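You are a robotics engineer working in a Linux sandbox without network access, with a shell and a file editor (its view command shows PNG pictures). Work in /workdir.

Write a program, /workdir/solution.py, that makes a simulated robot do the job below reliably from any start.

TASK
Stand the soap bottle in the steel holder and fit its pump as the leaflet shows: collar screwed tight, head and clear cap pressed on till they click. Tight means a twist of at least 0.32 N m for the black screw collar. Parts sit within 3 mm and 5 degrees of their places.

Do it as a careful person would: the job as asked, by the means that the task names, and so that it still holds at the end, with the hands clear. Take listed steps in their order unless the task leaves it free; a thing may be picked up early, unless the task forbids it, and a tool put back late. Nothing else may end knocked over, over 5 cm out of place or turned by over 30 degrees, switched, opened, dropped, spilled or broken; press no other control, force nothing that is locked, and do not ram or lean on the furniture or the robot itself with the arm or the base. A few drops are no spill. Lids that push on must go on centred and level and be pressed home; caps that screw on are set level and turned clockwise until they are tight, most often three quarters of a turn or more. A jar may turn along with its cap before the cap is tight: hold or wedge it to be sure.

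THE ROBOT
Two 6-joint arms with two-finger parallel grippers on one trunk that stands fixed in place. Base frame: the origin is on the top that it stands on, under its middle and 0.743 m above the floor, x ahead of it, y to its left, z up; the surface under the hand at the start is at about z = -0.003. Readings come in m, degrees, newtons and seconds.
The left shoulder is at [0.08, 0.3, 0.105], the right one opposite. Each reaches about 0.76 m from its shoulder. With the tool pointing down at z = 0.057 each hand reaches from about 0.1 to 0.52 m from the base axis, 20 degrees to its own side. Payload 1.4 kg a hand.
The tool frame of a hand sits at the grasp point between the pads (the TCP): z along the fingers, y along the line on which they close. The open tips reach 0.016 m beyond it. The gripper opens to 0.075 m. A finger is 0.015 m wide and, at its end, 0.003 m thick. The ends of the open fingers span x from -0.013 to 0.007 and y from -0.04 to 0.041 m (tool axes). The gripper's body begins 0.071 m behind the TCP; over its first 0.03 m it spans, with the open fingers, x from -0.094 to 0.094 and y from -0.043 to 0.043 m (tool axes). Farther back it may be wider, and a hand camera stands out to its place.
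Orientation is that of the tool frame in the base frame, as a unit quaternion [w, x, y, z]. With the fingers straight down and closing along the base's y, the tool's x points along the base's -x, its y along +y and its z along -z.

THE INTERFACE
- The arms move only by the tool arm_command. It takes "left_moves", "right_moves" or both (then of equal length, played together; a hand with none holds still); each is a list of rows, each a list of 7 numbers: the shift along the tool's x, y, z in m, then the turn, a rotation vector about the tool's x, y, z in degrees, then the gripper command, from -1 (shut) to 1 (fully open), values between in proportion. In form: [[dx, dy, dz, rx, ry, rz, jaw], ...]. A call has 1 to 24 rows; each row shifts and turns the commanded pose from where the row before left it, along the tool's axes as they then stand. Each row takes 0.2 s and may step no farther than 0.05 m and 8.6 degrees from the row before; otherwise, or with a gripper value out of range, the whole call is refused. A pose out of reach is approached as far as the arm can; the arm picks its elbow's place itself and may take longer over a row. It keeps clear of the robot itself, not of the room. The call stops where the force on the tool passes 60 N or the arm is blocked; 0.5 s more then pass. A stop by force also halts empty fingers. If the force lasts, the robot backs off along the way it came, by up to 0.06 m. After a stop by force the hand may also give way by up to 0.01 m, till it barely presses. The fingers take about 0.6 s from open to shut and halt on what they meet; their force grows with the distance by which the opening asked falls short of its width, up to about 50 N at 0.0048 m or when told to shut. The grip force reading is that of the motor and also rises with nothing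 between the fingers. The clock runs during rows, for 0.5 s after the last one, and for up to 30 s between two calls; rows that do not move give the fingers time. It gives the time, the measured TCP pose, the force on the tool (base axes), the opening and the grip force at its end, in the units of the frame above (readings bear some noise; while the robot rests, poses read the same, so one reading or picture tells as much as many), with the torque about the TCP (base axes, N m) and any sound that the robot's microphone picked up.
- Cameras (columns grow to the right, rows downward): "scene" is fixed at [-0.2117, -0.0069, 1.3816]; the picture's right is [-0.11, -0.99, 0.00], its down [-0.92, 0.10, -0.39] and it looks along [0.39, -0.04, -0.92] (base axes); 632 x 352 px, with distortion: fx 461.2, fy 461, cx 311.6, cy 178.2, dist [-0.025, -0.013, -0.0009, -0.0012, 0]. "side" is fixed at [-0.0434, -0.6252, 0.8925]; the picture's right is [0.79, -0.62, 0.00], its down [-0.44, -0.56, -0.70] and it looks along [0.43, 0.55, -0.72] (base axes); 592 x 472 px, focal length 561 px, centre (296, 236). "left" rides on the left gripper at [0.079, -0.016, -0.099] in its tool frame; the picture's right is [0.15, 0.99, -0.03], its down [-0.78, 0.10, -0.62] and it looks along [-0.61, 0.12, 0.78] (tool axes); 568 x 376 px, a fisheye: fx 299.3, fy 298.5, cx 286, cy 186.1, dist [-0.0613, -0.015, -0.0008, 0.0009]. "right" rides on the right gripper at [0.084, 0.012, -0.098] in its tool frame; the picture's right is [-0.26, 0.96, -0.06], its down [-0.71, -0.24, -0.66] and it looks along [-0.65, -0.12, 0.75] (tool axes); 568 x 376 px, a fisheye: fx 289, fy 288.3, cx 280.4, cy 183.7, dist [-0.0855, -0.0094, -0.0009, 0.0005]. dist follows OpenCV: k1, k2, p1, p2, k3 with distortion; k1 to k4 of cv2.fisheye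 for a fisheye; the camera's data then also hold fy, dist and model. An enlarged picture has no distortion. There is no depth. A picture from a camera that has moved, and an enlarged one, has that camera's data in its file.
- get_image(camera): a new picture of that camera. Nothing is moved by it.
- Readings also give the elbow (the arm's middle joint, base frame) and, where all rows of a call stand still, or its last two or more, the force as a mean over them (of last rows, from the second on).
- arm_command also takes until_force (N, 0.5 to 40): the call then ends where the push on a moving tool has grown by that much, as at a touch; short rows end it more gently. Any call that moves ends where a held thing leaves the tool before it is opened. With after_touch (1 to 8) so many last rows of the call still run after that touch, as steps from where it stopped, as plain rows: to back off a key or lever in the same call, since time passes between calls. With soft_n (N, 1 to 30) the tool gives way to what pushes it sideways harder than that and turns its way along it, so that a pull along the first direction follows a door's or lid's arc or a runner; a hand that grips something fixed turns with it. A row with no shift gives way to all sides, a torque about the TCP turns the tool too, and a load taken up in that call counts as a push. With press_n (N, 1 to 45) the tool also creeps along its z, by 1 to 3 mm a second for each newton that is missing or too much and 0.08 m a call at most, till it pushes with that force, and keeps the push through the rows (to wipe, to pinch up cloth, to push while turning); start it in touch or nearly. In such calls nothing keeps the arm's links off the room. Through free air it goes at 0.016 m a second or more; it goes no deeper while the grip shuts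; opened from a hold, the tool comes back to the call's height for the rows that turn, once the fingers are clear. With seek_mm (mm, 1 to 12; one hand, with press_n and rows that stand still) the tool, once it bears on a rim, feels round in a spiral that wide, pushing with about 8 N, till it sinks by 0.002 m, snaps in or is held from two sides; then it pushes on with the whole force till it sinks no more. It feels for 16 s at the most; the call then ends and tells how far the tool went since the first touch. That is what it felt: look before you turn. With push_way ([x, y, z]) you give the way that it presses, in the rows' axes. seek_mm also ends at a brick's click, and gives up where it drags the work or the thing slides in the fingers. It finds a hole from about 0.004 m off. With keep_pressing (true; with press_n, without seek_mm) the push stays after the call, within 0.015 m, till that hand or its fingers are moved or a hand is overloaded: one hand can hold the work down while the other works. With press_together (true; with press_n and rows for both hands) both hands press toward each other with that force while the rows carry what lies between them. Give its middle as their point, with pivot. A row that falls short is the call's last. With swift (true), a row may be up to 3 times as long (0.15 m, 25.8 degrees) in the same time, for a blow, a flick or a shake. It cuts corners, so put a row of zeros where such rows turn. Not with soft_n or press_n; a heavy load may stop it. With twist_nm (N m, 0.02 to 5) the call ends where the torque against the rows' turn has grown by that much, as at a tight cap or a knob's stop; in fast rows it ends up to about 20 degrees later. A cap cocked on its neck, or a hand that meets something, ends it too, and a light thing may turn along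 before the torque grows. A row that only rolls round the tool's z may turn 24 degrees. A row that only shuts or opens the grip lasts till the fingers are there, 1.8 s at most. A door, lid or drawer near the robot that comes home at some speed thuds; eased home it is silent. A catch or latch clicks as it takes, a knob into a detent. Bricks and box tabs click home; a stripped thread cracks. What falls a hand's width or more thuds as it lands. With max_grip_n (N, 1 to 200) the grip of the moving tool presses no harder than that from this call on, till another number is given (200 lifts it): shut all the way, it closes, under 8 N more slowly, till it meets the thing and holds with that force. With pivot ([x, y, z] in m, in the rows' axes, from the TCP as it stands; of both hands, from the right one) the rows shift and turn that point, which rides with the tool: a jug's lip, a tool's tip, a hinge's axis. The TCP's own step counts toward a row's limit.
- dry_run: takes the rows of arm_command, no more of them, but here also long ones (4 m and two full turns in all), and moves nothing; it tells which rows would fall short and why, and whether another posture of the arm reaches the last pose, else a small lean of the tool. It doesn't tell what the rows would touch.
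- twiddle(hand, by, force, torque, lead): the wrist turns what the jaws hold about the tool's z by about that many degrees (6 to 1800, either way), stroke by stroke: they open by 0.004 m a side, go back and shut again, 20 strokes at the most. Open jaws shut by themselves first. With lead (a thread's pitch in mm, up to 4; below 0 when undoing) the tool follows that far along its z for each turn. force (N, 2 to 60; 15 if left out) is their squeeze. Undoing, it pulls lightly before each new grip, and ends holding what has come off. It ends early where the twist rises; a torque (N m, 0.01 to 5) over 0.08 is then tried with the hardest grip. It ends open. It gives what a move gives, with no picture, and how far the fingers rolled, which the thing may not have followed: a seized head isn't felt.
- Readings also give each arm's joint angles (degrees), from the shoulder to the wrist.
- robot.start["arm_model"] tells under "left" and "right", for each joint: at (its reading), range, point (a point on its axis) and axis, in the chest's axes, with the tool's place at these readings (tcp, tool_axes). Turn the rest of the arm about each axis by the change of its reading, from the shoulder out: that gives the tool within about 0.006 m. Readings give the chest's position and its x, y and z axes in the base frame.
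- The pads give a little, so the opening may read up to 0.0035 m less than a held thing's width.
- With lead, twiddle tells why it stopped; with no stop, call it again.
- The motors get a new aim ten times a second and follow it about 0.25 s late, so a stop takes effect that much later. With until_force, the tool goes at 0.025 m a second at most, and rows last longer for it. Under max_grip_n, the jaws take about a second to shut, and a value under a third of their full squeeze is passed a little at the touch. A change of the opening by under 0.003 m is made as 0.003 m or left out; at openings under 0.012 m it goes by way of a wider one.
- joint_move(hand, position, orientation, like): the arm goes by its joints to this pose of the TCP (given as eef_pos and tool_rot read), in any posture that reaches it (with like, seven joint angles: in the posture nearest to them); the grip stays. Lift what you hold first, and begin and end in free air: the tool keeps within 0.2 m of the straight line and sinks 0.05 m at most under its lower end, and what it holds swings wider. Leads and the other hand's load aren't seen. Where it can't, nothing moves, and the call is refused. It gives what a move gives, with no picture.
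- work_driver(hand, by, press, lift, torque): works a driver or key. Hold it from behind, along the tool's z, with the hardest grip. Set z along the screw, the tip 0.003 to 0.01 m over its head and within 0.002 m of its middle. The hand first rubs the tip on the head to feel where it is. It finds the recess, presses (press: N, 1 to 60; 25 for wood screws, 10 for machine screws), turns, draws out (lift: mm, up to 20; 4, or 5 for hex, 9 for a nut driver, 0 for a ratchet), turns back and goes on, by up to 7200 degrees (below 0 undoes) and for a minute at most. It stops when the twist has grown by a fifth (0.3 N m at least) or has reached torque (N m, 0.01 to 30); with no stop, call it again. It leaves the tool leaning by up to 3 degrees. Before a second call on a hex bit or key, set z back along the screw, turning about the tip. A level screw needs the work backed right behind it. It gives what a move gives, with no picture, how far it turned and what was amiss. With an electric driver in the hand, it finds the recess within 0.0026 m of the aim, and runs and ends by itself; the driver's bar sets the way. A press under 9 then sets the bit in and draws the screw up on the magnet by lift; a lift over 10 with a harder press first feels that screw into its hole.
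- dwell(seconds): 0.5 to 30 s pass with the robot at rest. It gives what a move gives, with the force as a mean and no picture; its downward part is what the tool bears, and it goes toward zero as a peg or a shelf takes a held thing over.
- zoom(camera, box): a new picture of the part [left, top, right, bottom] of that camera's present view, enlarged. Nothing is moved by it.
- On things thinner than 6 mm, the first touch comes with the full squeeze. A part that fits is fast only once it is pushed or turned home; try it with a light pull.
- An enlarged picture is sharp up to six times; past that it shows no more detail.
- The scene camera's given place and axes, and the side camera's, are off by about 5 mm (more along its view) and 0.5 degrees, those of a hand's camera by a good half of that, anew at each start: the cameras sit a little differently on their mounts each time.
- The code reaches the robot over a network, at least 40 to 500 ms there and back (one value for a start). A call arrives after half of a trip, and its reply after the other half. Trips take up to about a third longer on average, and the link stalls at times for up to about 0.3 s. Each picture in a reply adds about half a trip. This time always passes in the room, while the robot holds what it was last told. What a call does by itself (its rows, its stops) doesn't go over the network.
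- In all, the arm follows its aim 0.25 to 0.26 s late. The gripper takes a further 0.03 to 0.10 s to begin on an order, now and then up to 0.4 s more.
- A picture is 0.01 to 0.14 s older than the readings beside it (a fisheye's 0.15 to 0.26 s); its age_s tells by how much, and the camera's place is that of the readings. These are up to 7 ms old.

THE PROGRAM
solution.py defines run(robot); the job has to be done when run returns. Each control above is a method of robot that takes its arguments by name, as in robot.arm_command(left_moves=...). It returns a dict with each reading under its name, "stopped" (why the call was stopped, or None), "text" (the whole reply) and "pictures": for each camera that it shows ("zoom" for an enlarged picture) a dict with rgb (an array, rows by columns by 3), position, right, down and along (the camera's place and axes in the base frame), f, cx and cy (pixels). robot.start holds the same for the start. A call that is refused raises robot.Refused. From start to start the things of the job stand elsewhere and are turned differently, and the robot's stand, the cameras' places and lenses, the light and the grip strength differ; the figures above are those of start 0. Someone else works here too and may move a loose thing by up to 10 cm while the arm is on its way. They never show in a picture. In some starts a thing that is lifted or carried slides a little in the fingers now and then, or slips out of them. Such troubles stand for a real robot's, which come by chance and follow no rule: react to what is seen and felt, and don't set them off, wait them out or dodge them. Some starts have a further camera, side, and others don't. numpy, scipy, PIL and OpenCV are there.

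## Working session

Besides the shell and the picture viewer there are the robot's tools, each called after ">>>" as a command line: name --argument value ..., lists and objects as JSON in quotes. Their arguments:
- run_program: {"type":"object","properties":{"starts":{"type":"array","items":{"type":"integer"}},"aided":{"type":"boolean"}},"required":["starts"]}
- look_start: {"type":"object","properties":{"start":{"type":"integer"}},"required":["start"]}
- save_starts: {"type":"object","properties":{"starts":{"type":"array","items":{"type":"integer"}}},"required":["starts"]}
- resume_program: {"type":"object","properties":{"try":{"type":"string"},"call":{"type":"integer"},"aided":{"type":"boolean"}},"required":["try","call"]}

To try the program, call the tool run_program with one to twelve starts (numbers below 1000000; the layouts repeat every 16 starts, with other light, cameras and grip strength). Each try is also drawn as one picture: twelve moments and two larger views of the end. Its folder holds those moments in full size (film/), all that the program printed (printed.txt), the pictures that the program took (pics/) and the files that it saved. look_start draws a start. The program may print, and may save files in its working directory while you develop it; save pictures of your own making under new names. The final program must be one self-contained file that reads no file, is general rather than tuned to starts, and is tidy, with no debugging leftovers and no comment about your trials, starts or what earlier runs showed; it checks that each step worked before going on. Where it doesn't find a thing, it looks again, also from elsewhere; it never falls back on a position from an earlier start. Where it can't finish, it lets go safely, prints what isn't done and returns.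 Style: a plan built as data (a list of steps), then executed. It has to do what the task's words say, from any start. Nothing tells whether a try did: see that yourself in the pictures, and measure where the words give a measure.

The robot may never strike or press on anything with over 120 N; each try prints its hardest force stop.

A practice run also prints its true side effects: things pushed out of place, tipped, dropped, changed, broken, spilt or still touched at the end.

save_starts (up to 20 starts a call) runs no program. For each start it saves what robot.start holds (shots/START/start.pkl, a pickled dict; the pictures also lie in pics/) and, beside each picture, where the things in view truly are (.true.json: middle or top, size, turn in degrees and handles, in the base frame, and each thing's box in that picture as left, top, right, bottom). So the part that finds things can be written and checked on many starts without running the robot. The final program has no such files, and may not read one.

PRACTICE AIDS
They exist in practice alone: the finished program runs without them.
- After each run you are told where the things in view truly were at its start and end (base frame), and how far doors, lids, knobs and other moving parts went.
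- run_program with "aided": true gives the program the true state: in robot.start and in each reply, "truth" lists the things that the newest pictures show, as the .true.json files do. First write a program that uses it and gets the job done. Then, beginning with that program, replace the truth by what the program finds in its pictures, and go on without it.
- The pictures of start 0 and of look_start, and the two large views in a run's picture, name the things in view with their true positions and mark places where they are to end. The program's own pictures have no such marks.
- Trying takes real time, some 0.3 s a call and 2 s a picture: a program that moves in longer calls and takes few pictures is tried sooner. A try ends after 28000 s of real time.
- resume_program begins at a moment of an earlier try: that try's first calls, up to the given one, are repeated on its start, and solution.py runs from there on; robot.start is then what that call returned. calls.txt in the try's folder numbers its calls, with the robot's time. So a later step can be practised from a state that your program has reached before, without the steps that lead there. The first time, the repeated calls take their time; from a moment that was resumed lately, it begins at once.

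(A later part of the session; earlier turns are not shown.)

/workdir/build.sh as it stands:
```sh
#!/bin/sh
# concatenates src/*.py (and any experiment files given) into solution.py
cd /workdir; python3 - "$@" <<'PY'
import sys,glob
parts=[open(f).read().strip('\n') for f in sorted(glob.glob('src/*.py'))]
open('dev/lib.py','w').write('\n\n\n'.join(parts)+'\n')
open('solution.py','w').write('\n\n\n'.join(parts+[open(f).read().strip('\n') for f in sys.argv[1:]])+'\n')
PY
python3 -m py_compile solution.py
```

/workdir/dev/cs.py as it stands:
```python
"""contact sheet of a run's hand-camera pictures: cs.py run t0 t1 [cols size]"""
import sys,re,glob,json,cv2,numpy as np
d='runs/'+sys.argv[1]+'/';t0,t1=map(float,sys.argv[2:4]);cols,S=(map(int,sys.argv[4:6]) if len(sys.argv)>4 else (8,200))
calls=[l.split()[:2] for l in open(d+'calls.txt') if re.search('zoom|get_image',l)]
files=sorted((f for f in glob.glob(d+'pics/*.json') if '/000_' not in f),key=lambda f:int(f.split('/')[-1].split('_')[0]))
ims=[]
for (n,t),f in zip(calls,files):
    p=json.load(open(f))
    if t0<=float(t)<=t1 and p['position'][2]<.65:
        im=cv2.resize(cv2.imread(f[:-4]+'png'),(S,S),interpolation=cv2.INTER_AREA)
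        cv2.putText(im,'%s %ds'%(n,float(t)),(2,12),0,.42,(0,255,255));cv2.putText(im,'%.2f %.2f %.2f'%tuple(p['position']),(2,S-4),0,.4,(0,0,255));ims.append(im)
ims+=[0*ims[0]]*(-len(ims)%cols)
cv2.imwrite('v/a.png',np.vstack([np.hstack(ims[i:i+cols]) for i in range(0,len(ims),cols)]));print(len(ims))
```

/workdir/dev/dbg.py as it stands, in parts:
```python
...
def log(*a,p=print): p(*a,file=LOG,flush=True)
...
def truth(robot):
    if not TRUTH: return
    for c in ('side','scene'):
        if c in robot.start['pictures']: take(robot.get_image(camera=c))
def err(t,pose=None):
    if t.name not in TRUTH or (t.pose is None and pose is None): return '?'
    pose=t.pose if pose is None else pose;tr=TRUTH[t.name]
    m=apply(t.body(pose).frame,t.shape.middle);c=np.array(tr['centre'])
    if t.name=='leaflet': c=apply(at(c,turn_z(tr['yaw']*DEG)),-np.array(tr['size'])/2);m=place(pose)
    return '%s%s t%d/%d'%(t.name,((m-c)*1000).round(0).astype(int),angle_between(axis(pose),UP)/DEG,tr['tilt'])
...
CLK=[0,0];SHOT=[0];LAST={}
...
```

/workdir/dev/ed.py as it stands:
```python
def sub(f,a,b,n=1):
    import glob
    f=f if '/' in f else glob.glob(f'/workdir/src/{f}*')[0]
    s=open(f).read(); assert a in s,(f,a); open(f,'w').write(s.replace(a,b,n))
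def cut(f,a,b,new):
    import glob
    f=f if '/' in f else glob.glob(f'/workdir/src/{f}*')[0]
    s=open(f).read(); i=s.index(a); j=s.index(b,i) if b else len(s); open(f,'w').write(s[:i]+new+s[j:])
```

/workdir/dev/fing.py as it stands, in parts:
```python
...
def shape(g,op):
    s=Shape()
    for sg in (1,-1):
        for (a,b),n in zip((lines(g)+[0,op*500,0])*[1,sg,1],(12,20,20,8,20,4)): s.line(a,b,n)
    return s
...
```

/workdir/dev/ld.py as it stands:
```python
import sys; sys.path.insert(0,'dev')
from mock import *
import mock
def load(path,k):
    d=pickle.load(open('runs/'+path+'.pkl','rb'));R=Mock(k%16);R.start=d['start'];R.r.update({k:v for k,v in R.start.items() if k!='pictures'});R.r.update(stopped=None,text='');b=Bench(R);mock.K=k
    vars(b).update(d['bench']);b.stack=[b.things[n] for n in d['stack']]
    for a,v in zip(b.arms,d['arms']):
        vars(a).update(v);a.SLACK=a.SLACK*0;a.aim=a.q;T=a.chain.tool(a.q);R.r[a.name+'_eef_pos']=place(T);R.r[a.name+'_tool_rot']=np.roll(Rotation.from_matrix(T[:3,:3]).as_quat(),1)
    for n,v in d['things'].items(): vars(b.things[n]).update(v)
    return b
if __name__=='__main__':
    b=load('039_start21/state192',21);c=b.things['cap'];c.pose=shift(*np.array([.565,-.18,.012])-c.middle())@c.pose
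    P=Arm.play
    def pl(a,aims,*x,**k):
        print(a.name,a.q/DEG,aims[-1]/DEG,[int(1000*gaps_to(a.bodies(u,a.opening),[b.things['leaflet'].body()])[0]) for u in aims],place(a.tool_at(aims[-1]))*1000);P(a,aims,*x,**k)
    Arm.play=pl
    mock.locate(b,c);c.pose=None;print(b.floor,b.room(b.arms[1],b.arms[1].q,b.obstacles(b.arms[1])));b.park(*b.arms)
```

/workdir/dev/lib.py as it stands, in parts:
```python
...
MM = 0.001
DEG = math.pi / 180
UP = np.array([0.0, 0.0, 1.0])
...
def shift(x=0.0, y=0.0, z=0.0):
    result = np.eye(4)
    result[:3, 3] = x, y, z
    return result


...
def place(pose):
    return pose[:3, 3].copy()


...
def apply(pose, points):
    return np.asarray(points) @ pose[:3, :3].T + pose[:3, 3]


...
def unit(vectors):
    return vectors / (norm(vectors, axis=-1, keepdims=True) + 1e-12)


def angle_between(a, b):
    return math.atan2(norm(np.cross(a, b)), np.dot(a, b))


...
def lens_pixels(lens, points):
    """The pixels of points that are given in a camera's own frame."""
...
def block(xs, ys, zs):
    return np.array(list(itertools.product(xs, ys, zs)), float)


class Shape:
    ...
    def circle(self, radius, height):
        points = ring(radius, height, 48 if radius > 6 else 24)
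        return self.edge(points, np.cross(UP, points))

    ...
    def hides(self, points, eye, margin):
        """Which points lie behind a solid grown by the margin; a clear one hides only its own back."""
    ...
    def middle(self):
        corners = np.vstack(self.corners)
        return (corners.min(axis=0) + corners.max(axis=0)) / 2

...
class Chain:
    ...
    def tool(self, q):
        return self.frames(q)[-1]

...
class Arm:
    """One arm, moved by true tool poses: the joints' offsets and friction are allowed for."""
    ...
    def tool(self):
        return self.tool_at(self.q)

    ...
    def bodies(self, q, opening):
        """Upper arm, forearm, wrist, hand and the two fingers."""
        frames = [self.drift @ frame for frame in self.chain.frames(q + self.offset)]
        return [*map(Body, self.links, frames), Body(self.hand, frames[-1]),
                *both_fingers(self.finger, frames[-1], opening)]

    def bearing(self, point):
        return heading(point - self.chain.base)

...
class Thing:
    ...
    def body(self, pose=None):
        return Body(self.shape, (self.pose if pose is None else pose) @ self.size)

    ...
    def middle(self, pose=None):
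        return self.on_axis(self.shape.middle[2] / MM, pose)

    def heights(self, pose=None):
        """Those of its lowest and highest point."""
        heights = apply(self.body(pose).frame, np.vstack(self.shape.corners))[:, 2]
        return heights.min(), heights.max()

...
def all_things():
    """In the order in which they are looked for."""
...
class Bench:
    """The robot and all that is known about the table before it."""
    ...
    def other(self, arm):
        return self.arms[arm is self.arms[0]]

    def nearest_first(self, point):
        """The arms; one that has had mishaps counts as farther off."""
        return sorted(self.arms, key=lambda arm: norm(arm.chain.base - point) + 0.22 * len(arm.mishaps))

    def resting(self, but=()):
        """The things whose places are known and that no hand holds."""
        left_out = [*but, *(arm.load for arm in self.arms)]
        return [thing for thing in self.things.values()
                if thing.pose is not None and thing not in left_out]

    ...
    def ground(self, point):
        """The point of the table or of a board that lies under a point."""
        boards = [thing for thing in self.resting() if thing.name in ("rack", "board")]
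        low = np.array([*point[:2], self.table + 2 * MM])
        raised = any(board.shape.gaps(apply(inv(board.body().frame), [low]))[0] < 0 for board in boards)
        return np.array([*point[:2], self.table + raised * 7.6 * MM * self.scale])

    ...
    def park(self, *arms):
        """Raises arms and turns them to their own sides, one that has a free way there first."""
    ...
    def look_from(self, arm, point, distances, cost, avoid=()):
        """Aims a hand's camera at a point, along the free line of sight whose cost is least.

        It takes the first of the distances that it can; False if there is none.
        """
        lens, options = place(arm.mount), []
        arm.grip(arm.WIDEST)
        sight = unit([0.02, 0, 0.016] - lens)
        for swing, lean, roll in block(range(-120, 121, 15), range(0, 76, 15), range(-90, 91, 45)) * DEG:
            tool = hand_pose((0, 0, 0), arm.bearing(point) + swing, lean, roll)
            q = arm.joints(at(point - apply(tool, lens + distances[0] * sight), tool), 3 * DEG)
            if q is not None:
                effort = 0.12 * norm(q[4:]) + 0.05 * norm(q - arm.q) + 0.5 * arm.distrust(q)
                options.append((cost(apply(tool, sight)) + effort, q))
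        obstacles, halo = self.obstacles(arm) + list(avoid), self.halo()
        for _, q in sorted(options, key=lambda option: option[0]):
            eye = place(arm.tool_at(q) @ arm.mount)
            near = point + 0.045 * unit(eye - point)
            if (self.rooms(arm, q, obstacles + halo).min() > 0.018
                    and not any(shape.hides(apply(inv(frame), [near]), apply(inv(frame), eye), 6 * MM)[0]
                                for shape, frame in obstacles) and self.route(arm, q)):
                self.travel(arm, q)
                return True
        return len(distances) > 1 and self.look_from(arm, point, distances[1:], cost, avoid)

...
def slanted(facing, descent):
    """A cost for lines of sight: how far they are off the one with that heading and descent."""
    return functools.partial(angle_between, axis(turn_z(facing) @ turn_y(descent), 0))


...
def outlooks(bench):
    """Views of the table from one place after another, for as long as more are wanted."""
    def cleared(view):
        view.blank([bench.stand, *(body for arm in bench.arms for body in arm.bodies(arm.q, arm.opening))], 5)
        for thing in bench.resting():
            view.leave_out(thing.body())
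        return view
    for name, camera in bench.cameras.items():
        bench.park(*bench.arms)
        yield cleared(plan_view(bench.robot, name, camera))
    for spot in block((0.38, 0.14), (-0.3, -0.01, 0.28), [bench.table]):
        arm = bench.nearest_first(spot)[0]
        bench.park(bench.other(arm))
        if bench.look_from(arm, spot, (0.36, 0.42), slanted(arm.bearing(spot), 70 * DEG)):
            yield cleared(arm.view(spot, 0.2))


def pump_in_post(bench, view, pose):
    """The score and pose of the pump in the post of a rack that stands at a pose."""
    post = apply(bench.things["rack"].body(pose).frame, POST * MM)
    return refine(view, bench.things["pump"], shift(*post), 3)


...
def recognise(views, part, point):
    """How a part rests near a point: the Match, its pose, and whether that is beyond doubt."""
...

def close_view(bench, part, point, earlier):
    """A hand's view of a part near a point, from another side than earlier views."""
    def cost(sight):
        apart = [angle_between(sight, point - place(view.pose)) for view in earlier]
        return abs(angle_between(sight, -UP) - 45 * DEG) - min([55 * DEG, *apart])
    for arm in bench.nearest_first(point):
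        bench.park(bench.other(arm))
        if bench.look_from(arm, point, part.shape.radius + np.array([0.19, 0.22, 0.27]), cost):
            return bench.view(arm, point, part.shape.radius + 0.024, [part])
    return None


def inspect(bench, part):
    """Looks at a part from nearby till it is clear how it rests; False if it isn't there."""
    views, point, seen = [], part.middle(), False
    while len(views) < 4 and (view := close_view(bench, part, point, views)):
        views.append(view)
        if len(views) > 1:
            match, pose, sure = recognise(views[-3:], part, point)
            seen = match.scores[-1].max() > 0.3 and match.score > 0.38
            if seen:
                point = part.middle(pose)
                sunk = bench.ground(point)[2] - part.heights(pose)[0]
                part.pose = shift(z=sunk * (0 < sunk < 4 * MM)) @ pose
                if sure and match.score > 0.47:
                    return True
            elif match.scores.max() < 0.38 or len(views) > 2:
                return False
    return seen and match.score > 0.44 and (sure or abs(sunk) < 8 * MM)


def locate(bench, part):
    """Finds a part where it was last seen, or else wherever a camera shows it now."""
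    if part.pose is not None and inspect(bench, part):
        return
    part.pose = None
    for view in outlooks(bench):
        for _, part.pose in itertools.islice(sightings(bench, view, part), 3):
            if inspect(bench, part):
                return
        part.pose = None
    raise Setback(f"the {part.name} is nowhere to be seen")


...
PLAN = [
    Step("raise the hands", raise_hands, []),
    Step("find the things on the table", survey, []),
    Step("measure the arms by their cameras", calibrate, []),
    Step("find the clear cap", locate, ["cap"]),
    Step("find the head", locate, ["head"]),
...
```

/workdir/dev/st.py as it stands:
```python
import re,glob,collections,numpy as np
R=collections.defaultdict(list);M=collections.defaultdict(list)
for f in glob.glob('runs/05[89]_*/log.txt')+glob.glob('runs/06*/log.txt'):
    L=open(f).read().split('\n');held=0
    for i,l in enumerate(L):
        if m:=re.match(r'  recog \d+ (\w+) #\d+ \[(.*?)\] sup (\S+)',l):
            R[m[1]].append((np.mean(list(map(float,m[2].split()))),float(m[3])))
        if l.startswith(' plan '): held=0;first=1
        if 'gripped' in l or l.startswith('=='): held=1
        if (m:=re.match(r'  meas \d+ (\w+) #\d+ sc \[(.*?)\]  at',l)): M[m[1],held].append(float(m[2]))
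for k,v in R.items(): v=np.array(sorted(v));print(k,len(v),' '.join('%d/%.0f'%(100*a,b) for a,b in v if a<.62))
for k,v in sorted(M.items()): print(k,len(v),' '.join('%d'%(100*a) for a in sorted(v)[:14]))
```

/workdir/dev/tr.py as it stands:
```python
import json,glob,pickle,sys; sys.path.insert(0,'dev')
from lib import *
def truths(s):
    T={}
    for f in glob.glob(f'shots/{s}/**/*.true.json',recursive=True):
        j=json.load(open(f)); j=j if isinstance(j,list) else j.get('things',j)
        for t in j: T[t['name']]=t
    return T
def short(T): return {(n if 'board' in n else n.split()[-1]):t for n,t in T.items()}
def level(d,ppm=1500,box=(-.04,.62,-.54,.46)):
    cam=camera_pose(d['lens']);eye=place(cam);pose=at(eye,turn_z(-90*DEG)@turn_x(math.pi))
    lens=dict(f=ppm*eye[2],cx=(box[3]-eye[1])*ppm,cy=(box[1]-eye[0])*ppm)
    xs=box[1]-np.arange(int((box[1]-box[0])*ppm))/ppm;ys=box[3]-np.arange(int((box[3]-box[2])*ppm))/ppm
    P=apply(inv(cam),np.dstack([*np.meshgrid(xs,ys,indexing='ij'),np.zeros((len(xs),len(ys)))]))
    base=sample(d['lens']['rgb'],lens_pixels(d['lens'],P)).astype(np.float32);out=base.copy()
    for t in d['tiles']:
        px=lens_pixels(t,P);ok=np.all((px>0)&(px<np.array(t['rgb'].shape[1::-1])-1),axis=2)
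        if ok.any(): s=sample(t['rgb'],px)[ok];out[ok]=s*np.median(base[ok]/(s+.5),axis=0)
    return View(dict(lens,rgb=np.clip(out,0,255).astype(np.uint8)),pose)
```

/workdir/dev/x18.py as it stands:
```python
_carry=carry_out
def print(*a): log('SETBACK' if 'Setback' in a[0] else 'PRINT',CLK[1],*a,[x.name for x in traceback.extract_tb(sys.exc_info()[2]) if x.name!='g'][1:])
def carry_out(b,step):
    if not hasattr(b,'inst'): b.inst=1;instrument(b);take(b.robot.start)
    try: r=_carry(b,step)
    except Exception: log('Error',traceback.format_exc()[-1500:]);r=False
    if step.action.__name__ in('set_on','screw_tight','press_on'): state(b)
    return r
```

View /workdir/v/a.png

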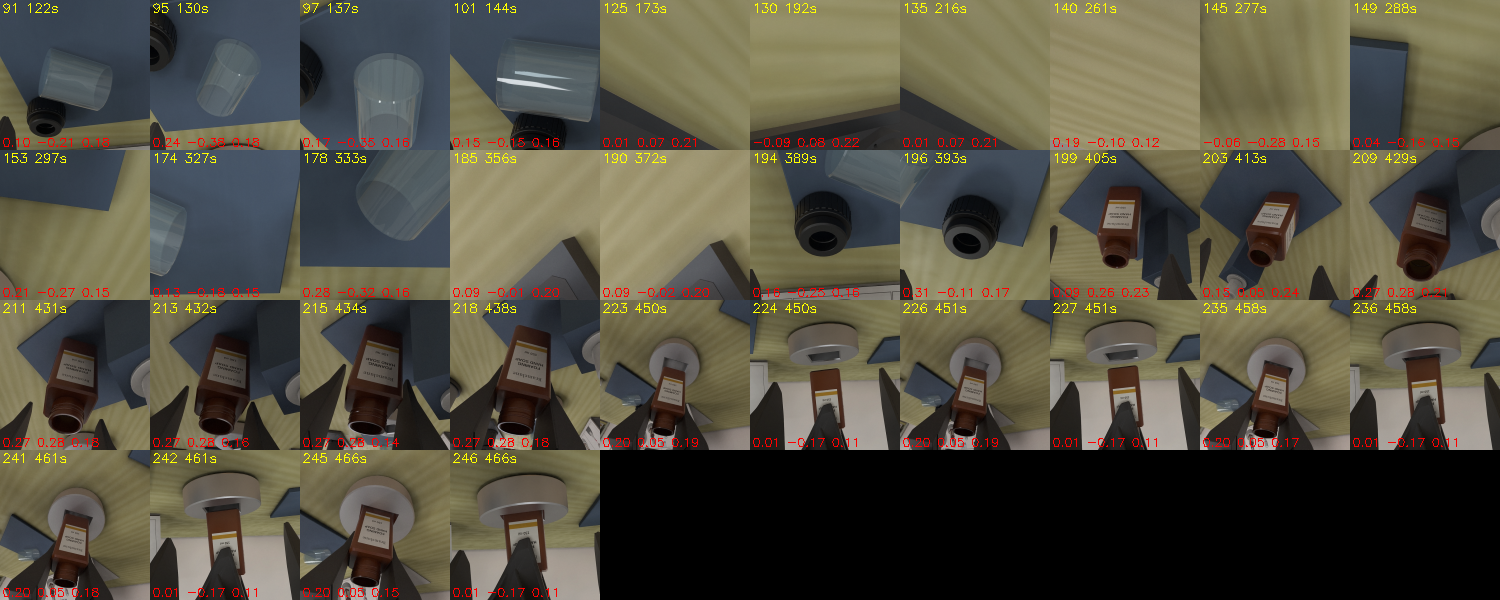

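```bash
cd /workdir; cat > /tmp/e5.py <<'EOF'
import sys; sys.path.insert(0,'dev')
from ed import *
cut('75','''    for spot in block((0.38, 0.14)''','''def pump_in_post''','''    for spot in block((0.17, 0.38), (-0.28, -0.01, 0.26), [bench.table]):
        for arm in bench.nearest_first(spot):
            bench.park(bench.other(arm))
            if bench.look_from(arm, spot, (0.36, 0.42, 0.3), slanted(arm.bearing(spot), 70 * DEG)):
                yield cleared(arm.view(spot, 0.2))
                break


''')
sub('70','''            if q is not None:
                effort =''','''            if q is not None and cost(apply(tool, sight)) < np.inf:
                effort =''')
cut('82','''def close_view''','''def locate(''','''def close_view(bench, part, point, earlier):
    """A hand's view of a part near a point, if it can be from another side than earlier views."""
    def cost(least, sight):
        apart = min([55 * DEG, *(angle_between(sight, point - place(view.pose)) for view in earlier)])
        return abs(angle_between(sight, -UP) - 45 * DEG) - apart if apart >= least * DEG else np.inf
    distances = part.shape.radius + np.array([0.19, 0.22, 0.27])
    for least, arm in itertools.product((15, 0), bench.nearest_first(point)):
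        bench.park(bench.other(arm))
        if bench.look_from(arm, point, distances, functools.partial(cost, least)):
            return bench.view(arm, point, part.shape.radius + 0.024, [part])
    return None


def inspect(bench, part):
    """Looks at a part from nearby till it is clear how it rests; False if it isn't there."""
    views, point, seen = [], part.middle(), False
    proof = np.interp(part.shape.radius, (0.018, 0.025), (0.58, 0.47))  # small shapes fit more by chance
    while len(views) < 4 and (view := close_view(bench, part, point, views)):
        views.append(view)
        if len(views) > 1:
            match, pose, sure = recognise(views[-3:], part, point)
            seen = match.scores[-1].max() > 0.3 and match.score > 0.38
            if seen:
                point = part.middle(pose)
                sunk = bench.ground(point)[2] - part.heights(pose)[0]
                part.pose = shift(z=sunk * (0 < sunk < 4 * MM)) @ pose
                if sure and match.score > proof:
                    return True
            elif match.scores.max() < 0.38 or len(views) > 2:
                return False
    return seen and match.score > proof - 0.03 and (sure or abs(sunk) < 8 * MM)


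''')
EOF
python3 /tmp/e5.py && ./build.sh && cat > dev/cv.py <<'EOF'
"""coverage of the hands' outlooks"""
import sys,glob; sys.path.insert(0,'dev')
from ld import *
import lib
print({n:round(t.shape.radius*1e3,1) for n,t in all_things().items()})
ims=[]
for k in map(int,sys.argv[1:]):
    f=sorted(glob.glob('runs/059_start%d/state*.pkl'%k),key=lambda f:int(f.split('state')[1][:-4]))[0]
    b=load(f[5:-4],k);b.cameras={};b.things['head'].pose=None
    xs,ys=np.arange(.6,-.05,-.01),np.arange(.45,-.56,-.01);G=block(xs,ys,[b.table+.01]);cov=np.zeros(len(G));who=[]
    def view(a,point,radius):
        cam=a.tool@a.mount;eye=place(cam);px=lens_pixels(a.lens,apply(inv(cam),G));m=apply(inv(cam),point);r=unit(np.cross([0,1,0],m));d=unit(np.cross(m,r))
        bx=lens_pixels(a.lens,m+radius*np.array([r,-r,d,-d]));size=np.array(a.lens['rgb'].shape[1::-1])
        ok=np.all((px>np.maximum(bx.min(0),0)+12)&(px<np.minimum(bx.max(0),size)-12),1)
        o=b.other(a)
        for s,F in [*a.bodies(a.q,a.opening)[4:],*a.bodies(a.q,a.opening)[:2],*o.bodies(o.q,o.opening),b.stand,*(t.body() for t in b.resting() if t.name!='board')]:
            ok&=~s.hides(apply(inv(F),G),apply(inv(F),eye),.004)
        cov[:]+=ok;who.append('%s%s'%(a.name[0],point[:2].round(2)))
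        class V:
            blank=leave_out=lambda *a:0
        return V()
    Arm.view=view
    list(lib.outlooks(b));print(k,who)
    im=cv2.resize(cv2.applyColorMap(np.uint8(np.minimum(cov,3).reshape(len(xs),-1)*80),cv2.COLORMAP_HOT),None,fx=4,fy=4,interpolation=0)
    for a in b.arms: cv2.circle(im,(int((.45-a.chain.base[1])*400),int((.6-a.chain.base[0])*400)),14,(255,200,0),2)
    cv2.circle(im,(int((.45+.248)*400),int((.6-.154)*400)),4,(255,0,0),-1);ims.append(im)
cv2.imwrite('v/a.png',np.hstack(ims))
EOF
python3 dev/cv.py 104 105 110
```

```text
{'leaflet': np.float64(292.0), 'holder': np.float64(54.9), 'rack': np.float64(125.3), 'board': np.float64(113.0), 'bottle': np.float64(59.9), 'pump': np.float64(68.3), 'collar': np.float64(22.7), 'head': np.float64(15.5), 'cap': np.float64(31.1)}Traceback (most recent call last):
  File "/workdir/dev/cv.py", line 23, in <module>
    list(lib.outlooks(b));print(k,who)
    ~~~~^^^^^^^^^^^^^^^^^
  File "/workdir/dev/lib.py", line 1348, in outlooks
    if bench.look_from(arm, spot, (0.36, 0.42, 0.3), slanted(arm.bearing(spot), 70 * DEG)):
       ~~~~~~~~~~~~~~~^^^^^^^^^^^^^^^^^^^^^^^^^^^^^^^^^^^^^^^^^^^^^^^^^^^^^^^^^^^^^^^^^^^^
  File "/workdir/dev/lib.py", line 1273, in look_from
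    self.travel(arm, q)
    ~~~~~~~~~~~^^^^^^^^
  File "/workdir/dev/lib.py", line 1240, in travel
    arm.follow(arm.spaced(arm.q, stop, 0.5 if arm.load else 1.0))
    ~~~~~~~~~~^^^^^^^^^^^^^^^^^^^^^^^^^^^^^^^^^^^^^^^^^^^^^^^^^^^
  File "/workdir/dev/lib.py", line 832, in follow
    self.play(aims, free)
    ~~~~~~~~~^^^^^^^^^^^^
  File "/workdir/dev/mock.py", line 67, in play
    g=min(-((P-p)@n).max(),bx-P[:,0].max());f=[s.name for s in traceback.extract_stack() if s.name in('park','calibrate','close_view','watch','pick','set_on','screw_tight','press_on','raise_hands')][-1][:5]
                                              ~~~~~~~~~~~~~~~~~~~~~~~~~~~~~~~~~~~~~~~~~~~~~~~~~~~~~~~~~~~~~~~~~~~~~~~~~~~~~~~~~~~~~~~~~~~~~~~~~~~~~~~~~~~~~~~~~~~~~~~~~~~~~~~~~~~~~~~~~~~~~~~~~~~~~~~~^^^^
IndexError: list index out of range
```

View /workdir/v/a.png

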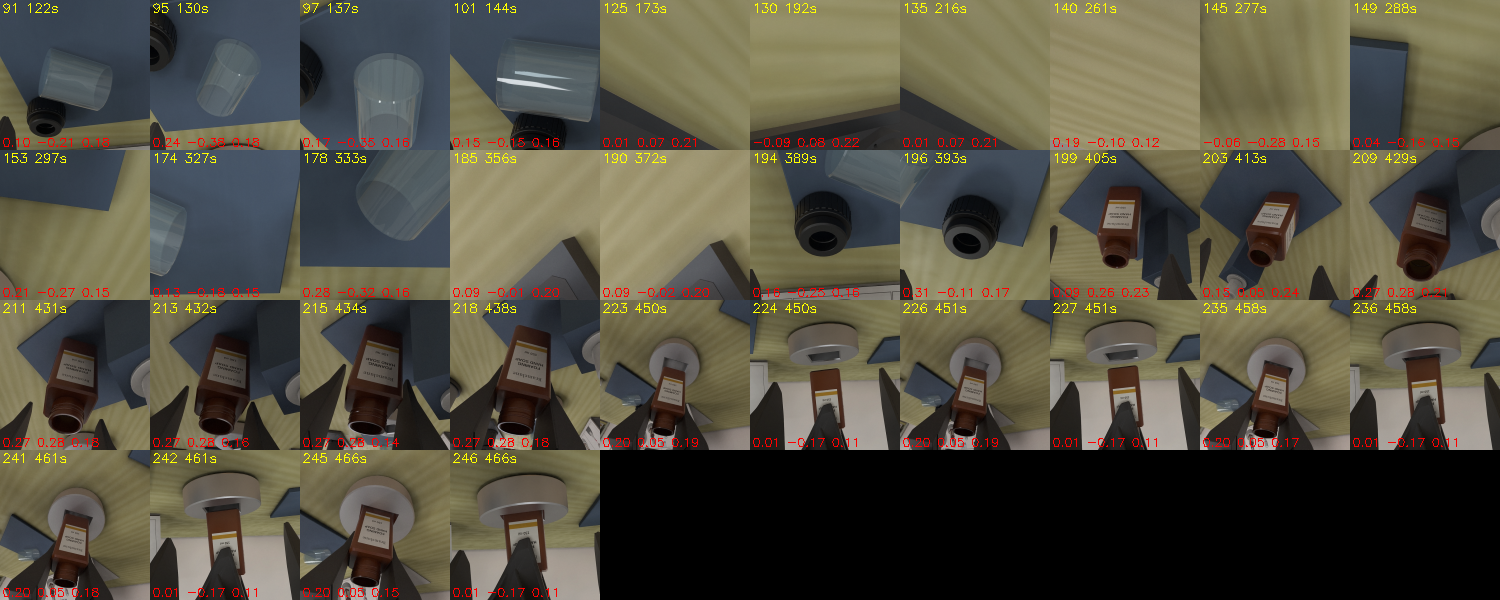

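```bash
cd /workdir && sed -i "s/if s.name in('park','calibrate',/if s.name in('<module>','park','calibrate',/" dev/mock.py && sed -i '/^print({n:round/d' dev/cv.py && python3 dev/cv.py 104 105 110
```

```text
104 ['l[ 0. -0.]', 'r[ 0. -0.]', 'r[0. 0.]', 'r[ 0. -0.]', 'r[ 0. -0.]', 'l[0. 0.]']
105 ['l[ 0. -0.]', 'r[ 0. -0.]', 'r[0. 0.]', 'r[ 0. -0.]', 'r[ 0. -0.]', 'l[0. 0.]']
110 ['l[ 0. -0.]', 'r[ 0. -0.]', 'r[0. 0.]', 'r[ 0. -0.]', 'r[ 0. -0.]', 'l[0. 0.]']
```

View /workdir/v/a.png

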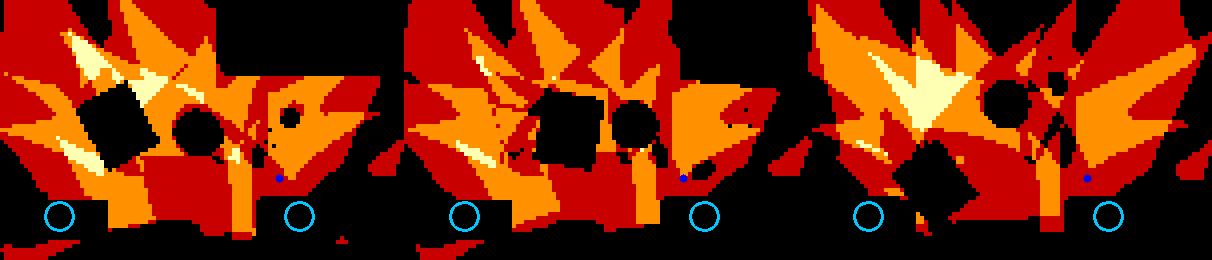

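```bash
cd /workdir && python3 - <<'EOF'
import sys; sys.path.insert(0,'dev')
from ed import *
sub('75','(-0.28, -0.01, 0.26)','(-0.28, -0.01, -0.46, 0.26)')
EOF
./build.sh; python3 dev/cv.py 104 105 110 >/dev/null; cp v/a.png v/b.png; grep zoom runs/063_start119/calls.txt | awk '{printf "%s:%d ",$1,$2}' | cut -c400-1100; echo; python3 dev/cs.py 063_start119 165 330 10 160; cp v/a.png v/c.png; python3 dev/cs.py 063_start123 165 290 10 160; python3 -c "
import cv2,numpy as np
a=[cv2.imread('v/%s.png'%n) for n in 'bca'];cv2.imwrite('v/a.png',np.vstack([np.pad(x,((0,6),(0,1600-x.shape[1]),(0,0))) for x in a]))"
```

```text
132:216 140:223 141:223 144:228 145:228 147:229 148:229 156:235 157:235 164:240 165:240 172:246 173:246 180:251 181:251 188:256 189:256 196:265 207:287 209:291 213:304 217:310 222:325 224:327 226:329 228:330 237:338 243:355 244:355 246:356 247:356 249:358 250:358 257:363 258:363 261:368 262:368 271:377 272:377 280:397 282:401 287:414 289:415 291:417 296:424 301:436 302:436 308:441 309:441 317:449 318:450 321:456 322:456 331:465 332:466 339:483 341:488 346:499 348:500 350:502 357:509 363:521 364:522 366:523 367:523 375:531 376:531 383:536 384:537 387:540 388:540 396:549 397:549 409:582 425:601 428:606 446:624 461:640 477:656 492:672 509:690 525:706 539:722 555:739 572:755 586:771 601:786 617:8

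40
20
```

View /workdir/v/a.png

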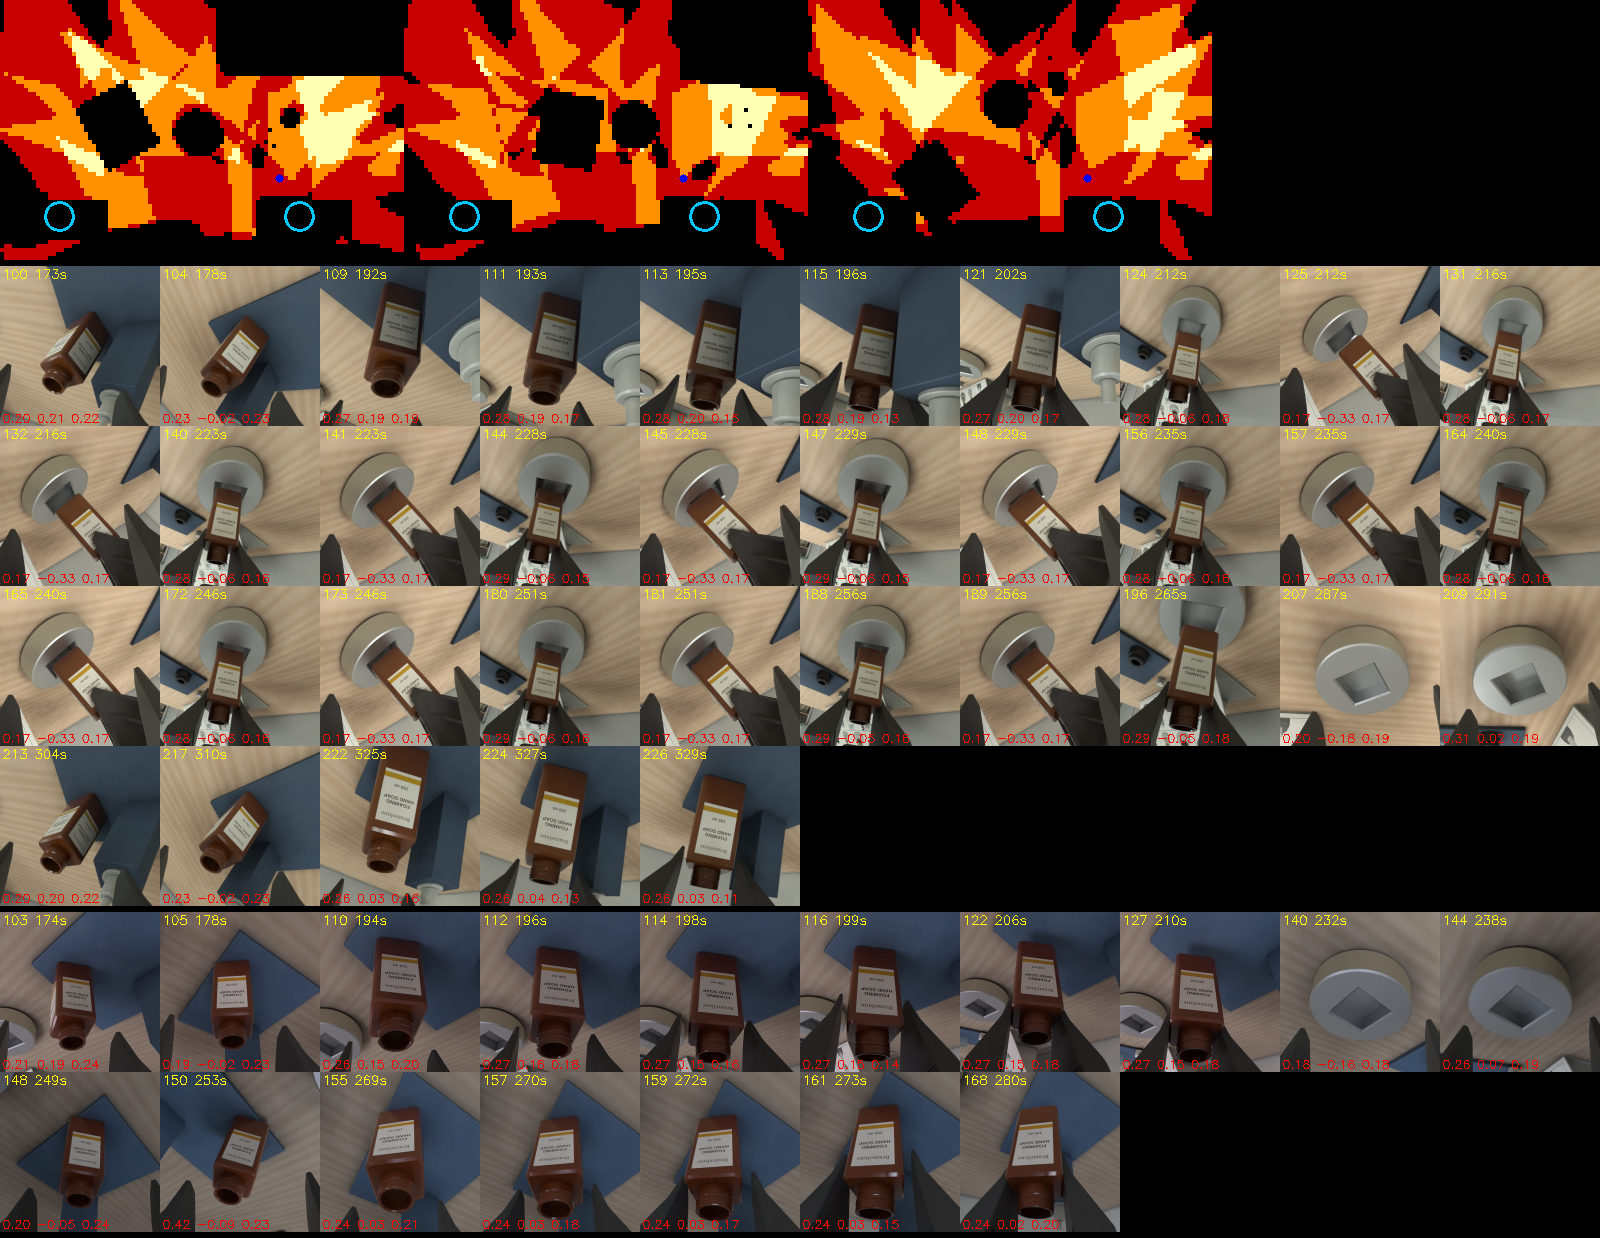

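```bash
cd /workdir; cat > dev/x28.py <<'EOF'
def run(robot):
    b=Bench(robot)
    for step in PLAN[:6]:
        if not carry_out(b,step): break
    truth(b.robot);log('PRINT',CLK,place(b.cameras['scene']).round(2),list(b.cameras),*[err(t) for t in b.things.values()])
EOF
./build.sh dev/dbg.py dev/x18.py dev/x28.py
```

```text
(no output)
```

>>> run_program --starts '[120,136,152,168,184,137,153,130,131,102]' --aided true

```text
start 120: the program ran to its end; ended at 489 s after 261 calls; force stops 0; side effects: none; picture: runs/064_start120/film.png
truly, at the start (base frame, m): steel holder middle [0.264, -0.043, 0.007], turned 123.0 degrees; hand soap bottle middle [0.246, 0.171, 0.05], turned -15.0 degrees; foaming pump middle [0.301, 0.216, 0.07], turned 29.0 degrees; black screw collar middle [0.311, -0.26, 0.011], turned 169.0 degrees; white pump head middle [0.154, -0.248, 0.002], turned -85.0 degrees; clear cap middle [0.259, -0.226, 0.017], turned 63.0 degrees; pump leaflet middle [0.501, -0.293, 0.116], turned -87.0 degrees; bottle board middle [0.281, 0.166, 0.044], turned -60.0 degrees; cap board middle [0.261, -0.212, -0.005], turned -86.0 degrees
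truly, at the end (base frame, m): steel holder middle [0.264, -0.043, 0.007], turned 123.0 degrees; hand soap bottle middle [0.246, 0.171, 0.05], turned -15.0 degrees; foaming pump middle [0.301, 0.216, 0.07], turned 29.0 degrees; black screw collar middle [0.311, -0.26, 0.011], turned 169.0 degrees; white pump head middle [0.154, -0.248, 0.002], turned -85.0 degrees; clear cap middle [0.259, -0.226, 0.017], turned 63.0 degrees; cap board middle [0.261, -0.212, -0.005], turned -86.0 degrees; pump leaflet middle [0.501, -0.293, 0.116], turned -87.0 degrees; bottle board middle [0.281, 0.166, 0.044], turned -60.0 degrees

start 136: the program ran to its end; ended at 223 s after 132 calls; force stops 0; side effects: none; picture: runs/064_start136/film.png
truly, at the start (base frame, m): steel holder middle [0.264, -0.043, 0.007], turned 123.0 degrees; hand soap bottle middle [0.246, 0.171, 0.05], turned -15.0 degrees; foaming pump middle [0.301, 0.216, 0.07], turned 29.0 degrees; black screw collar middle [0.311, -0.26, 0.011], turned 169.0 degrees; white pump head middle [0.157, -0.246, 0.002], turned -84.0 degrees; clear cap middle [0.259, -0.226, 0.017], turned 63.0 degrees; pump leaflet middle [0.501, -0.293, 0.116], turned -87.0 degrees; bottle board middle [0.281, 0.166, 0.044], turned -60.0 degrees; cap board middle [0.261, -0.212, -0.005], turned -86.0 degrees
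truly, at the end (base frame, m): steel holder middle [0.264, -0.043, 0.007], turned 123.0 degrees; hand soap bottle middle [0.246, 0.171, 0.05], turned -15.0 degrees; foaming pump middle [0.301, 0.216, 0.07], turned 29.0 degrees; black screw collar middle [0.311, -0.26, 0.011], turned 169.0 degrees; white pump head middle [0.157, -0.246, 0.002], turned -84.0 degrees; clear cap middle [0.259, -0.226, 0.017], turned 63.0 degrees; cap board middle [0.261, -0.212, -0.005], turned -86.0 degrees; pump leaflet middle [0.501, -0.293, 0.116], turned -87.0 degrees; bottle board middle [0.281, 0.166, 0.044], turned -60.0 degrees

start 152: the program ran to its end; ended at 437 s after 202 calls; force stops 0; side effects: none; picture: runs/064_start152/film.png
truly, at the start (base frame, m): steel holder middle [0.264, -0.043, 0.007], turned 123.0 degrees; hand soap bottle middle [0.246, 0.171, 0.05], turned -15.0 degrees; foaming pump middle [0.301, 0.216, 0.07], turned 29.0 degrees; black screw collar middle [0.311, -0.26, 0.011], turned 169.0 degrees; white pump head middle [0.151, -0.249, 0.002], turned -84.0 degrees; clear cap middle [0.259, -0.226, 0.017], turned 63.0 degrees; pump leaflet middle [0.501, -0.293, 0.116], turned -87.0 degrees; bottle board middle [0.281, 0.166, 0.044], turned -60.0 degrees; cap board middle [0.261, -0.212, -0.005], turned -86.0 degrees
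truly, at the end (base frame, m): steel holder middle [0.264, -0.043, 0.007], turned 123.0 degrees; hand soap bottle middle [0.246, 0.171, 0.05], turned -15.0 degrees; foaming pump middle [0.301, 0.216, 0.07], turned 29.0 degrees; black screw collar middle [0.311, -0.26, 0.011], turned 169.0 degrees; white pump head middle [0.151, -0.249, 0.002], turned -84.0 degrees; clear cap middle [0.259, -0.226, 0.017], turned 63.0 degrees; cap board middle [0.261, -0.212, -0.005], turned -86.0 degrees; pump leaflet middle [0.501, -0.293, 0.116], turned -87.0 degrees; bottle board middle [0.281, 0.166, 0.044], turned -60.0 degrees

start 168: the program ran to its end; ended at 275 s after 123 calls; force stops 0; side effects: none; picture: runs/064_start168/film.png
truly, at the start (base frame, m): steel holder middle [0.264, -0.043, 0.007], turned 123.0 degrees; hand soap bottle middle [0.246, 0.171, 0.05], turned -15.0 degrees; foaming pump middle [0.301, 0.216, 0.07], turned 29.0 degrees; black screw collar middle [0.311, -0.26, 0.011], turned 169.0 degrees; white pump head middle [0.156, -0.246, 0.002], turned -84.0 degrees; clear cap middle [0.259, -0.226, 0.017], turned 62.0 degrees; pump leaflet middle [0.501, -0.293, 0.116], turned -87.0 degrees; bottle board middle [0.281, 0.166, 0.044], turned -60.0 degrees; cap board middle [0.261, -0.212, -0.005], turned -86.0 degrees
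truly, at the end (base frame, m): steel holder middle [0.264, -0.043, 0.007], turned 123.0 degrees; hand soap bottle middle [0.246, 0.171, 0.05], turned -15.0 degrees; foaming pump middle [0.301, 0.216, 0.07], turned 29.0 degrees; black screw collar middle [0.311, -0.26, 0.011], turned 169.0 degrees; white pump head middle [0.156, -0.246, 0.002], turned -84.0 degrees; clear cap middle [0.259, -0.226, 0.017], turned 62.0 degrees; cap board middle [0.261, -0.212, -0.005], turned -86.0 degrees; pump leaflet middle [0.501, -0.293, 0.116], turned -87.0 degrees; bottle board middle [0.281, 0.166, 0.044], turned -60.0 degrees

start 184: the program ran to its end; ended at 276 s after 126 calls; force stops 0; side effects: none; picture: runs/064_start184/film.png
truly, at the start (base frame, m): steel holder middle [0.264, -0.043, 0.007], turned 123.0 degrees; hand soap bottle middle [0.246, 0.171, 0.05], turned -15.0 degrees; foaming pump middle [0.301, 0.216, 0.07], turned 29.0 degrees; black screw collar middle [0.311, -0.26, 0.011], turned 169.0 degrees; white pump head middle [0.151, -0.248, 0.002], turned -84.0 degrees; clear cap middle [0.259, -0.226, 0.017], turned 63.0 degrees; pump leaflet middle [0.501, -0.293, 0.116], turned -87.0 degrees; bottle board middle [0.281, 0.166, 0.044], turned -60.0 degrees; cap board middle [0.261, -0.212, -0.005], turned -86.0 degrees
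truly, at the end (base frame, m): steel holder middle [0.264, -0.043, 0.007], turned 123.0 degrees; hand soap bottle middle [0.246, 0.171, 0.05], turned -15.0 degrees; foaming pump middle [0.301, 0.216, 0.07], turned 29.0 degrees; black screw collar middle [0.311, -0.26, 0.011], turned 169.0 degrees; white pump head middle [0.151, -0.248, 0.002], turned -84.0 degrees; clear cap middle [0.259, -0.226, 0.017], turned 63.0 degrees; cap board middle [0.261, -0.212, -0.005], turned -86.0 degrees; pump leaflet middle [0.501, -0.293, 0.116], turned -87.0 degrees; bottle board middle [0.281, 0.166, 0.044], turned -60.0 degrees

start 137: the program ran to its end; ended at 218 s after 118 calls; force stops 0; side effects: none; picture: runs/064_start137/film.png
truly, at the start (base frame, m): steel holder middle [0.286, -0.126, 0.012], turned 142.0 degrees; hand soap bottle middle [0.22, 0.036, 0.057], turned -141.0 degrees; foaming pump middle [0.326, 0.066, 0.077], turned 89.0 degrees; black screw collar middle [0.175, -0.284, 0.017], turned -109.0 degrees; white pump head middle [0.239, -0.34, 0.015], turned -2.0 degrees; clear cap middle [0.312, -0.385, 0.015], turned 96.0 degrees; pump leaflet middle [0.48, -0.461, 0.134], turned -96.0 degrees; cap board middle [0.209, -0.351, 0.0], turned -90.0 degrees; bottle board middle [0.278, 0.04, 0.051], turned -100.0 degrees
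truly, at the end (base frame, m): steel holder middle [0.279, -0.181, 0.012], turned 144.0 degrees; hand soap bottle middle [0.22, 0.036, 0.057], turned -141.0 degrees; foaming pump middle [0.326, 0.066, 0.077], turned 89.0 degrees; black screw collar middle [0.175, -0.284, 0.017], turned -109.0 degrees; white pump head middle [0.239, -0.34, 0.015], turned -2.0 degrees; clear cap middle [0.312, -0.385, 0.015], turned 96.0 degrees; cap board middle [0.209, -0.351, 0.0], turned -90.0 degrees; bottle board middle [0.278, 0.04, 0.051], turned -100.0 degrees; pump leaflet middle [0.48, -0.461, 0.134], turned -96.0 degrees

start 153: the program ran to its end; ended at 245 s after 162 calls; force stops 0; side effects: none; picture: runs/064_start153/film.png
truly, at the start (base frame, m): steel holder middle [0.286, -0.126, 0.012], turned 142.0 degrees; hand soap bottle middle [0.22, 0.036, 0.057], turned -141.0 degrees; foaming pump middle [0.326, 0.066, 0.077], turned 89.0 degrees; black screw collar middle [0.175, -0.284, 0.017], turned -109.0 degrees; white pump head middle [0.239, -0.34, 0.015], turned -2.0 degrees; clear cap middle [0.312, -0.385, 0.015], turned 96.0 degrees; pump leaflet middle [0.481, -0.461, 0.134], turned -96.0 degrees; cap board middle [0.209, -0.351, 0.0], turned -90.0 degrees; bottle board middle [0.278, 0.04, 0.051], turned -100.0 degrees
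truly, at the end (base frame, m): steel holder middle [0.286, -0.126, 0.012], turned 142.0 degrees; hand soap bottle middle [0.22, 0.036, 0.057], turned -141.0 degrees; foaming pump middle [0.326, 0.066, 0.077], turned 89.0 degrees; black screw collar middle [0.175, -0.284, 0.017], turned -109.0 degrees; white pump head middle [0.239, -0.34, 0.015], turned -2.0 degrees; clear cap middle [0.312, -0.385, 0.015], turned 96.0 degrees; cap board middle [0.209, -0.351, 0.0], turned -90.0 degrees; bottle board middle [0.278, 0.04, 0.051], turned -100.0 degrees; pump leaflet middle [0.481, -0.461, 0.134], turned -96.0 degrees

start 130: the program ran to its end; ended at 319 s after 224 calls; force stops 0; side effects: none; picture: runs/064_start130/film.png
truly, at the start (base frame, m): steel holder middle [0.351, -0.006, 0.006], turned -74.0 degrees; hand soap bottle middle [0.336, 0.203, 0.05], turned 54.0 degrees; foaming pump middle [0.416, 0.17, 0.069], turned -89.0 degrees; black screw collar middle [0.237, -0.155, 0.007], turned -178.0 degrees; white pump head middle [0.324, -0.214, 0.009], turned 141.0 degrees; clear cap middle [0.2, -0.181, 0.009], turned 72.0 degrees; cap board middle [0.293, -0.261, -0.005], turned -121.0 degrees; bottle board middle [0.369, 0.145, 0.044], turned -100.0 degrees; pump leaflet middle [0.563, -0.413, 0.114], turned -98.0 degrees
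truly, at the end (base frame, m): steel holder middle [0.351, -0.006, 0.006], turned -74.0 degrees; hand soap bottle middle [0.336, 0.203, 0.05], turned 54.0 degrees; foaming pump middle [0.416, 0.17, 0.069], turned -89.0 degrees; black screw collar middle [0.237, -0.155, 0.007], turned -178.0 degrees; white pump head middle [0.324, -0.214, 0.009], turned 141.0 degrees; clear cap middle [0.2, -0.181, 0.009], turned 72.0 degrees; cap board middle [0.293, -0.261, -0.005], turned -121.0 degrees; pump leaflet middle [0.563, -0.413, 0.114], turned -98.0 degrees; bottle board middle [0.369, 0.145, 0.044], turned -100.0 degrees

start 131: the program ran to its end; ended at 238 s after 133 calls; force stops 0; side effects: none; picture: runs/064_start131/film.png
truly, at the start (base frame, m): steel holder middle [0.347, -0.025, 0.01], turned -172.0 degrees; hand soap bottle middle [0.398, 0.126, 0.054], turned -74.0 degrees; foaming pump middle [0.379, 0.215, 0.074], turned -2.0 degrees; black screw collar middle [0.324, -0.324, 0.014], turned -112.0 degrees; white pump head middle [0.384, -0.226, 0.004], turned 3.0 degrees; clear cap middle [0.188, -0.305, 0.012], turned 0.0 degrees; pump leaflet middle [0.533, -0.291, 0.135], turned -95.0 degrees; bottle board middle [0.336, 0.181, 0.048], turned -89.0 degrees; cap board middle [0.31, -0.314, -0.002], turned -89.0 degrees
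truly, at the end (base frame, m): steel holder middle [0.347, -0.025, 0.01], turned -172.0 degrees; hand soap bottle middle [0.398, 0.126, 0.054], turned -74.0 degrees; foaming pump middle [0.379, 0.215, 0.074], turned -2.0 degrees; black screw collar middle [0.324, -0.324, 0.014], turned -112.0 degrees; white pump head middle [0.384, -0.145, 0.003], turned -166.0 degrees; clear cap middle [0.188, -0.305, 0.012], turned 0.0 degrees; cap board middle [0.31, -0.314, -0.002], turned -89.0 degrees; pump leaflet middle [0.533, -0.291, 0.135], turned -95.0 degrees; bottle board middle [0.336, 0.181, 0.048], turned -89.0 degrees

start 102: the program ran to its end; ended at 161 s after 103 calls; force stops 0; side effects: none; picture: runs/064_start102/film.png
truly, at the start (base frame, m): steel holder middle [0.319, -0.071, 0.016], turned 158.0 degrees; hand soap bottle middle [0.318, 0.104, 0.062], turned -115.0 degrees; foaming pump middle [0.387, 0.162, 0.082], turned -25.0 degrees; black screw collar middle [0.223, -0.276, 0.021], turned 145.0 degrees; white pump head middle [0.265, -0.331, 0.018], turned -179.0 degrees; clear cap middle [0.303, -0.338, 0.026], turned 80.0 degrees; pump leaflet middle [0.546, -0.339, 0.14], turned -91.0 degrees; bottle board middle [0.337, 0.135, 0.055], turned -99.0 degrees; cap board middle [0.256, -0.321, 0.003], turned -79.0 degrees
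truly, at the end (base frame, m): steel holder middle [0.319, -0.071, 0.016], turned 158.0 degrees; hand soap bottle middle [0.318, 0.104, 0.062], turned -115.0 degrees; foaming pump middle [0.387, 0.162, 0.082], turned -25.0 degrees; black screw collar middle [0.223, -0.276, 0.021], turned 145.0 degrees; white pump head middle [0.265, -0.331, 0.018], turned -179.0 degrees; clear cap middle [0.303, -0.338, 0.026], turned 80.0 degrees; cap board middle [0.256, -0.321, 0.003], turned -79.0 degrees; pump leaflet middle [0.546, -0.339, 0.14], turned -91.0 degrees; bottle board middle [0.337, 0.135, 0.055], turned -99.0 degrees
```

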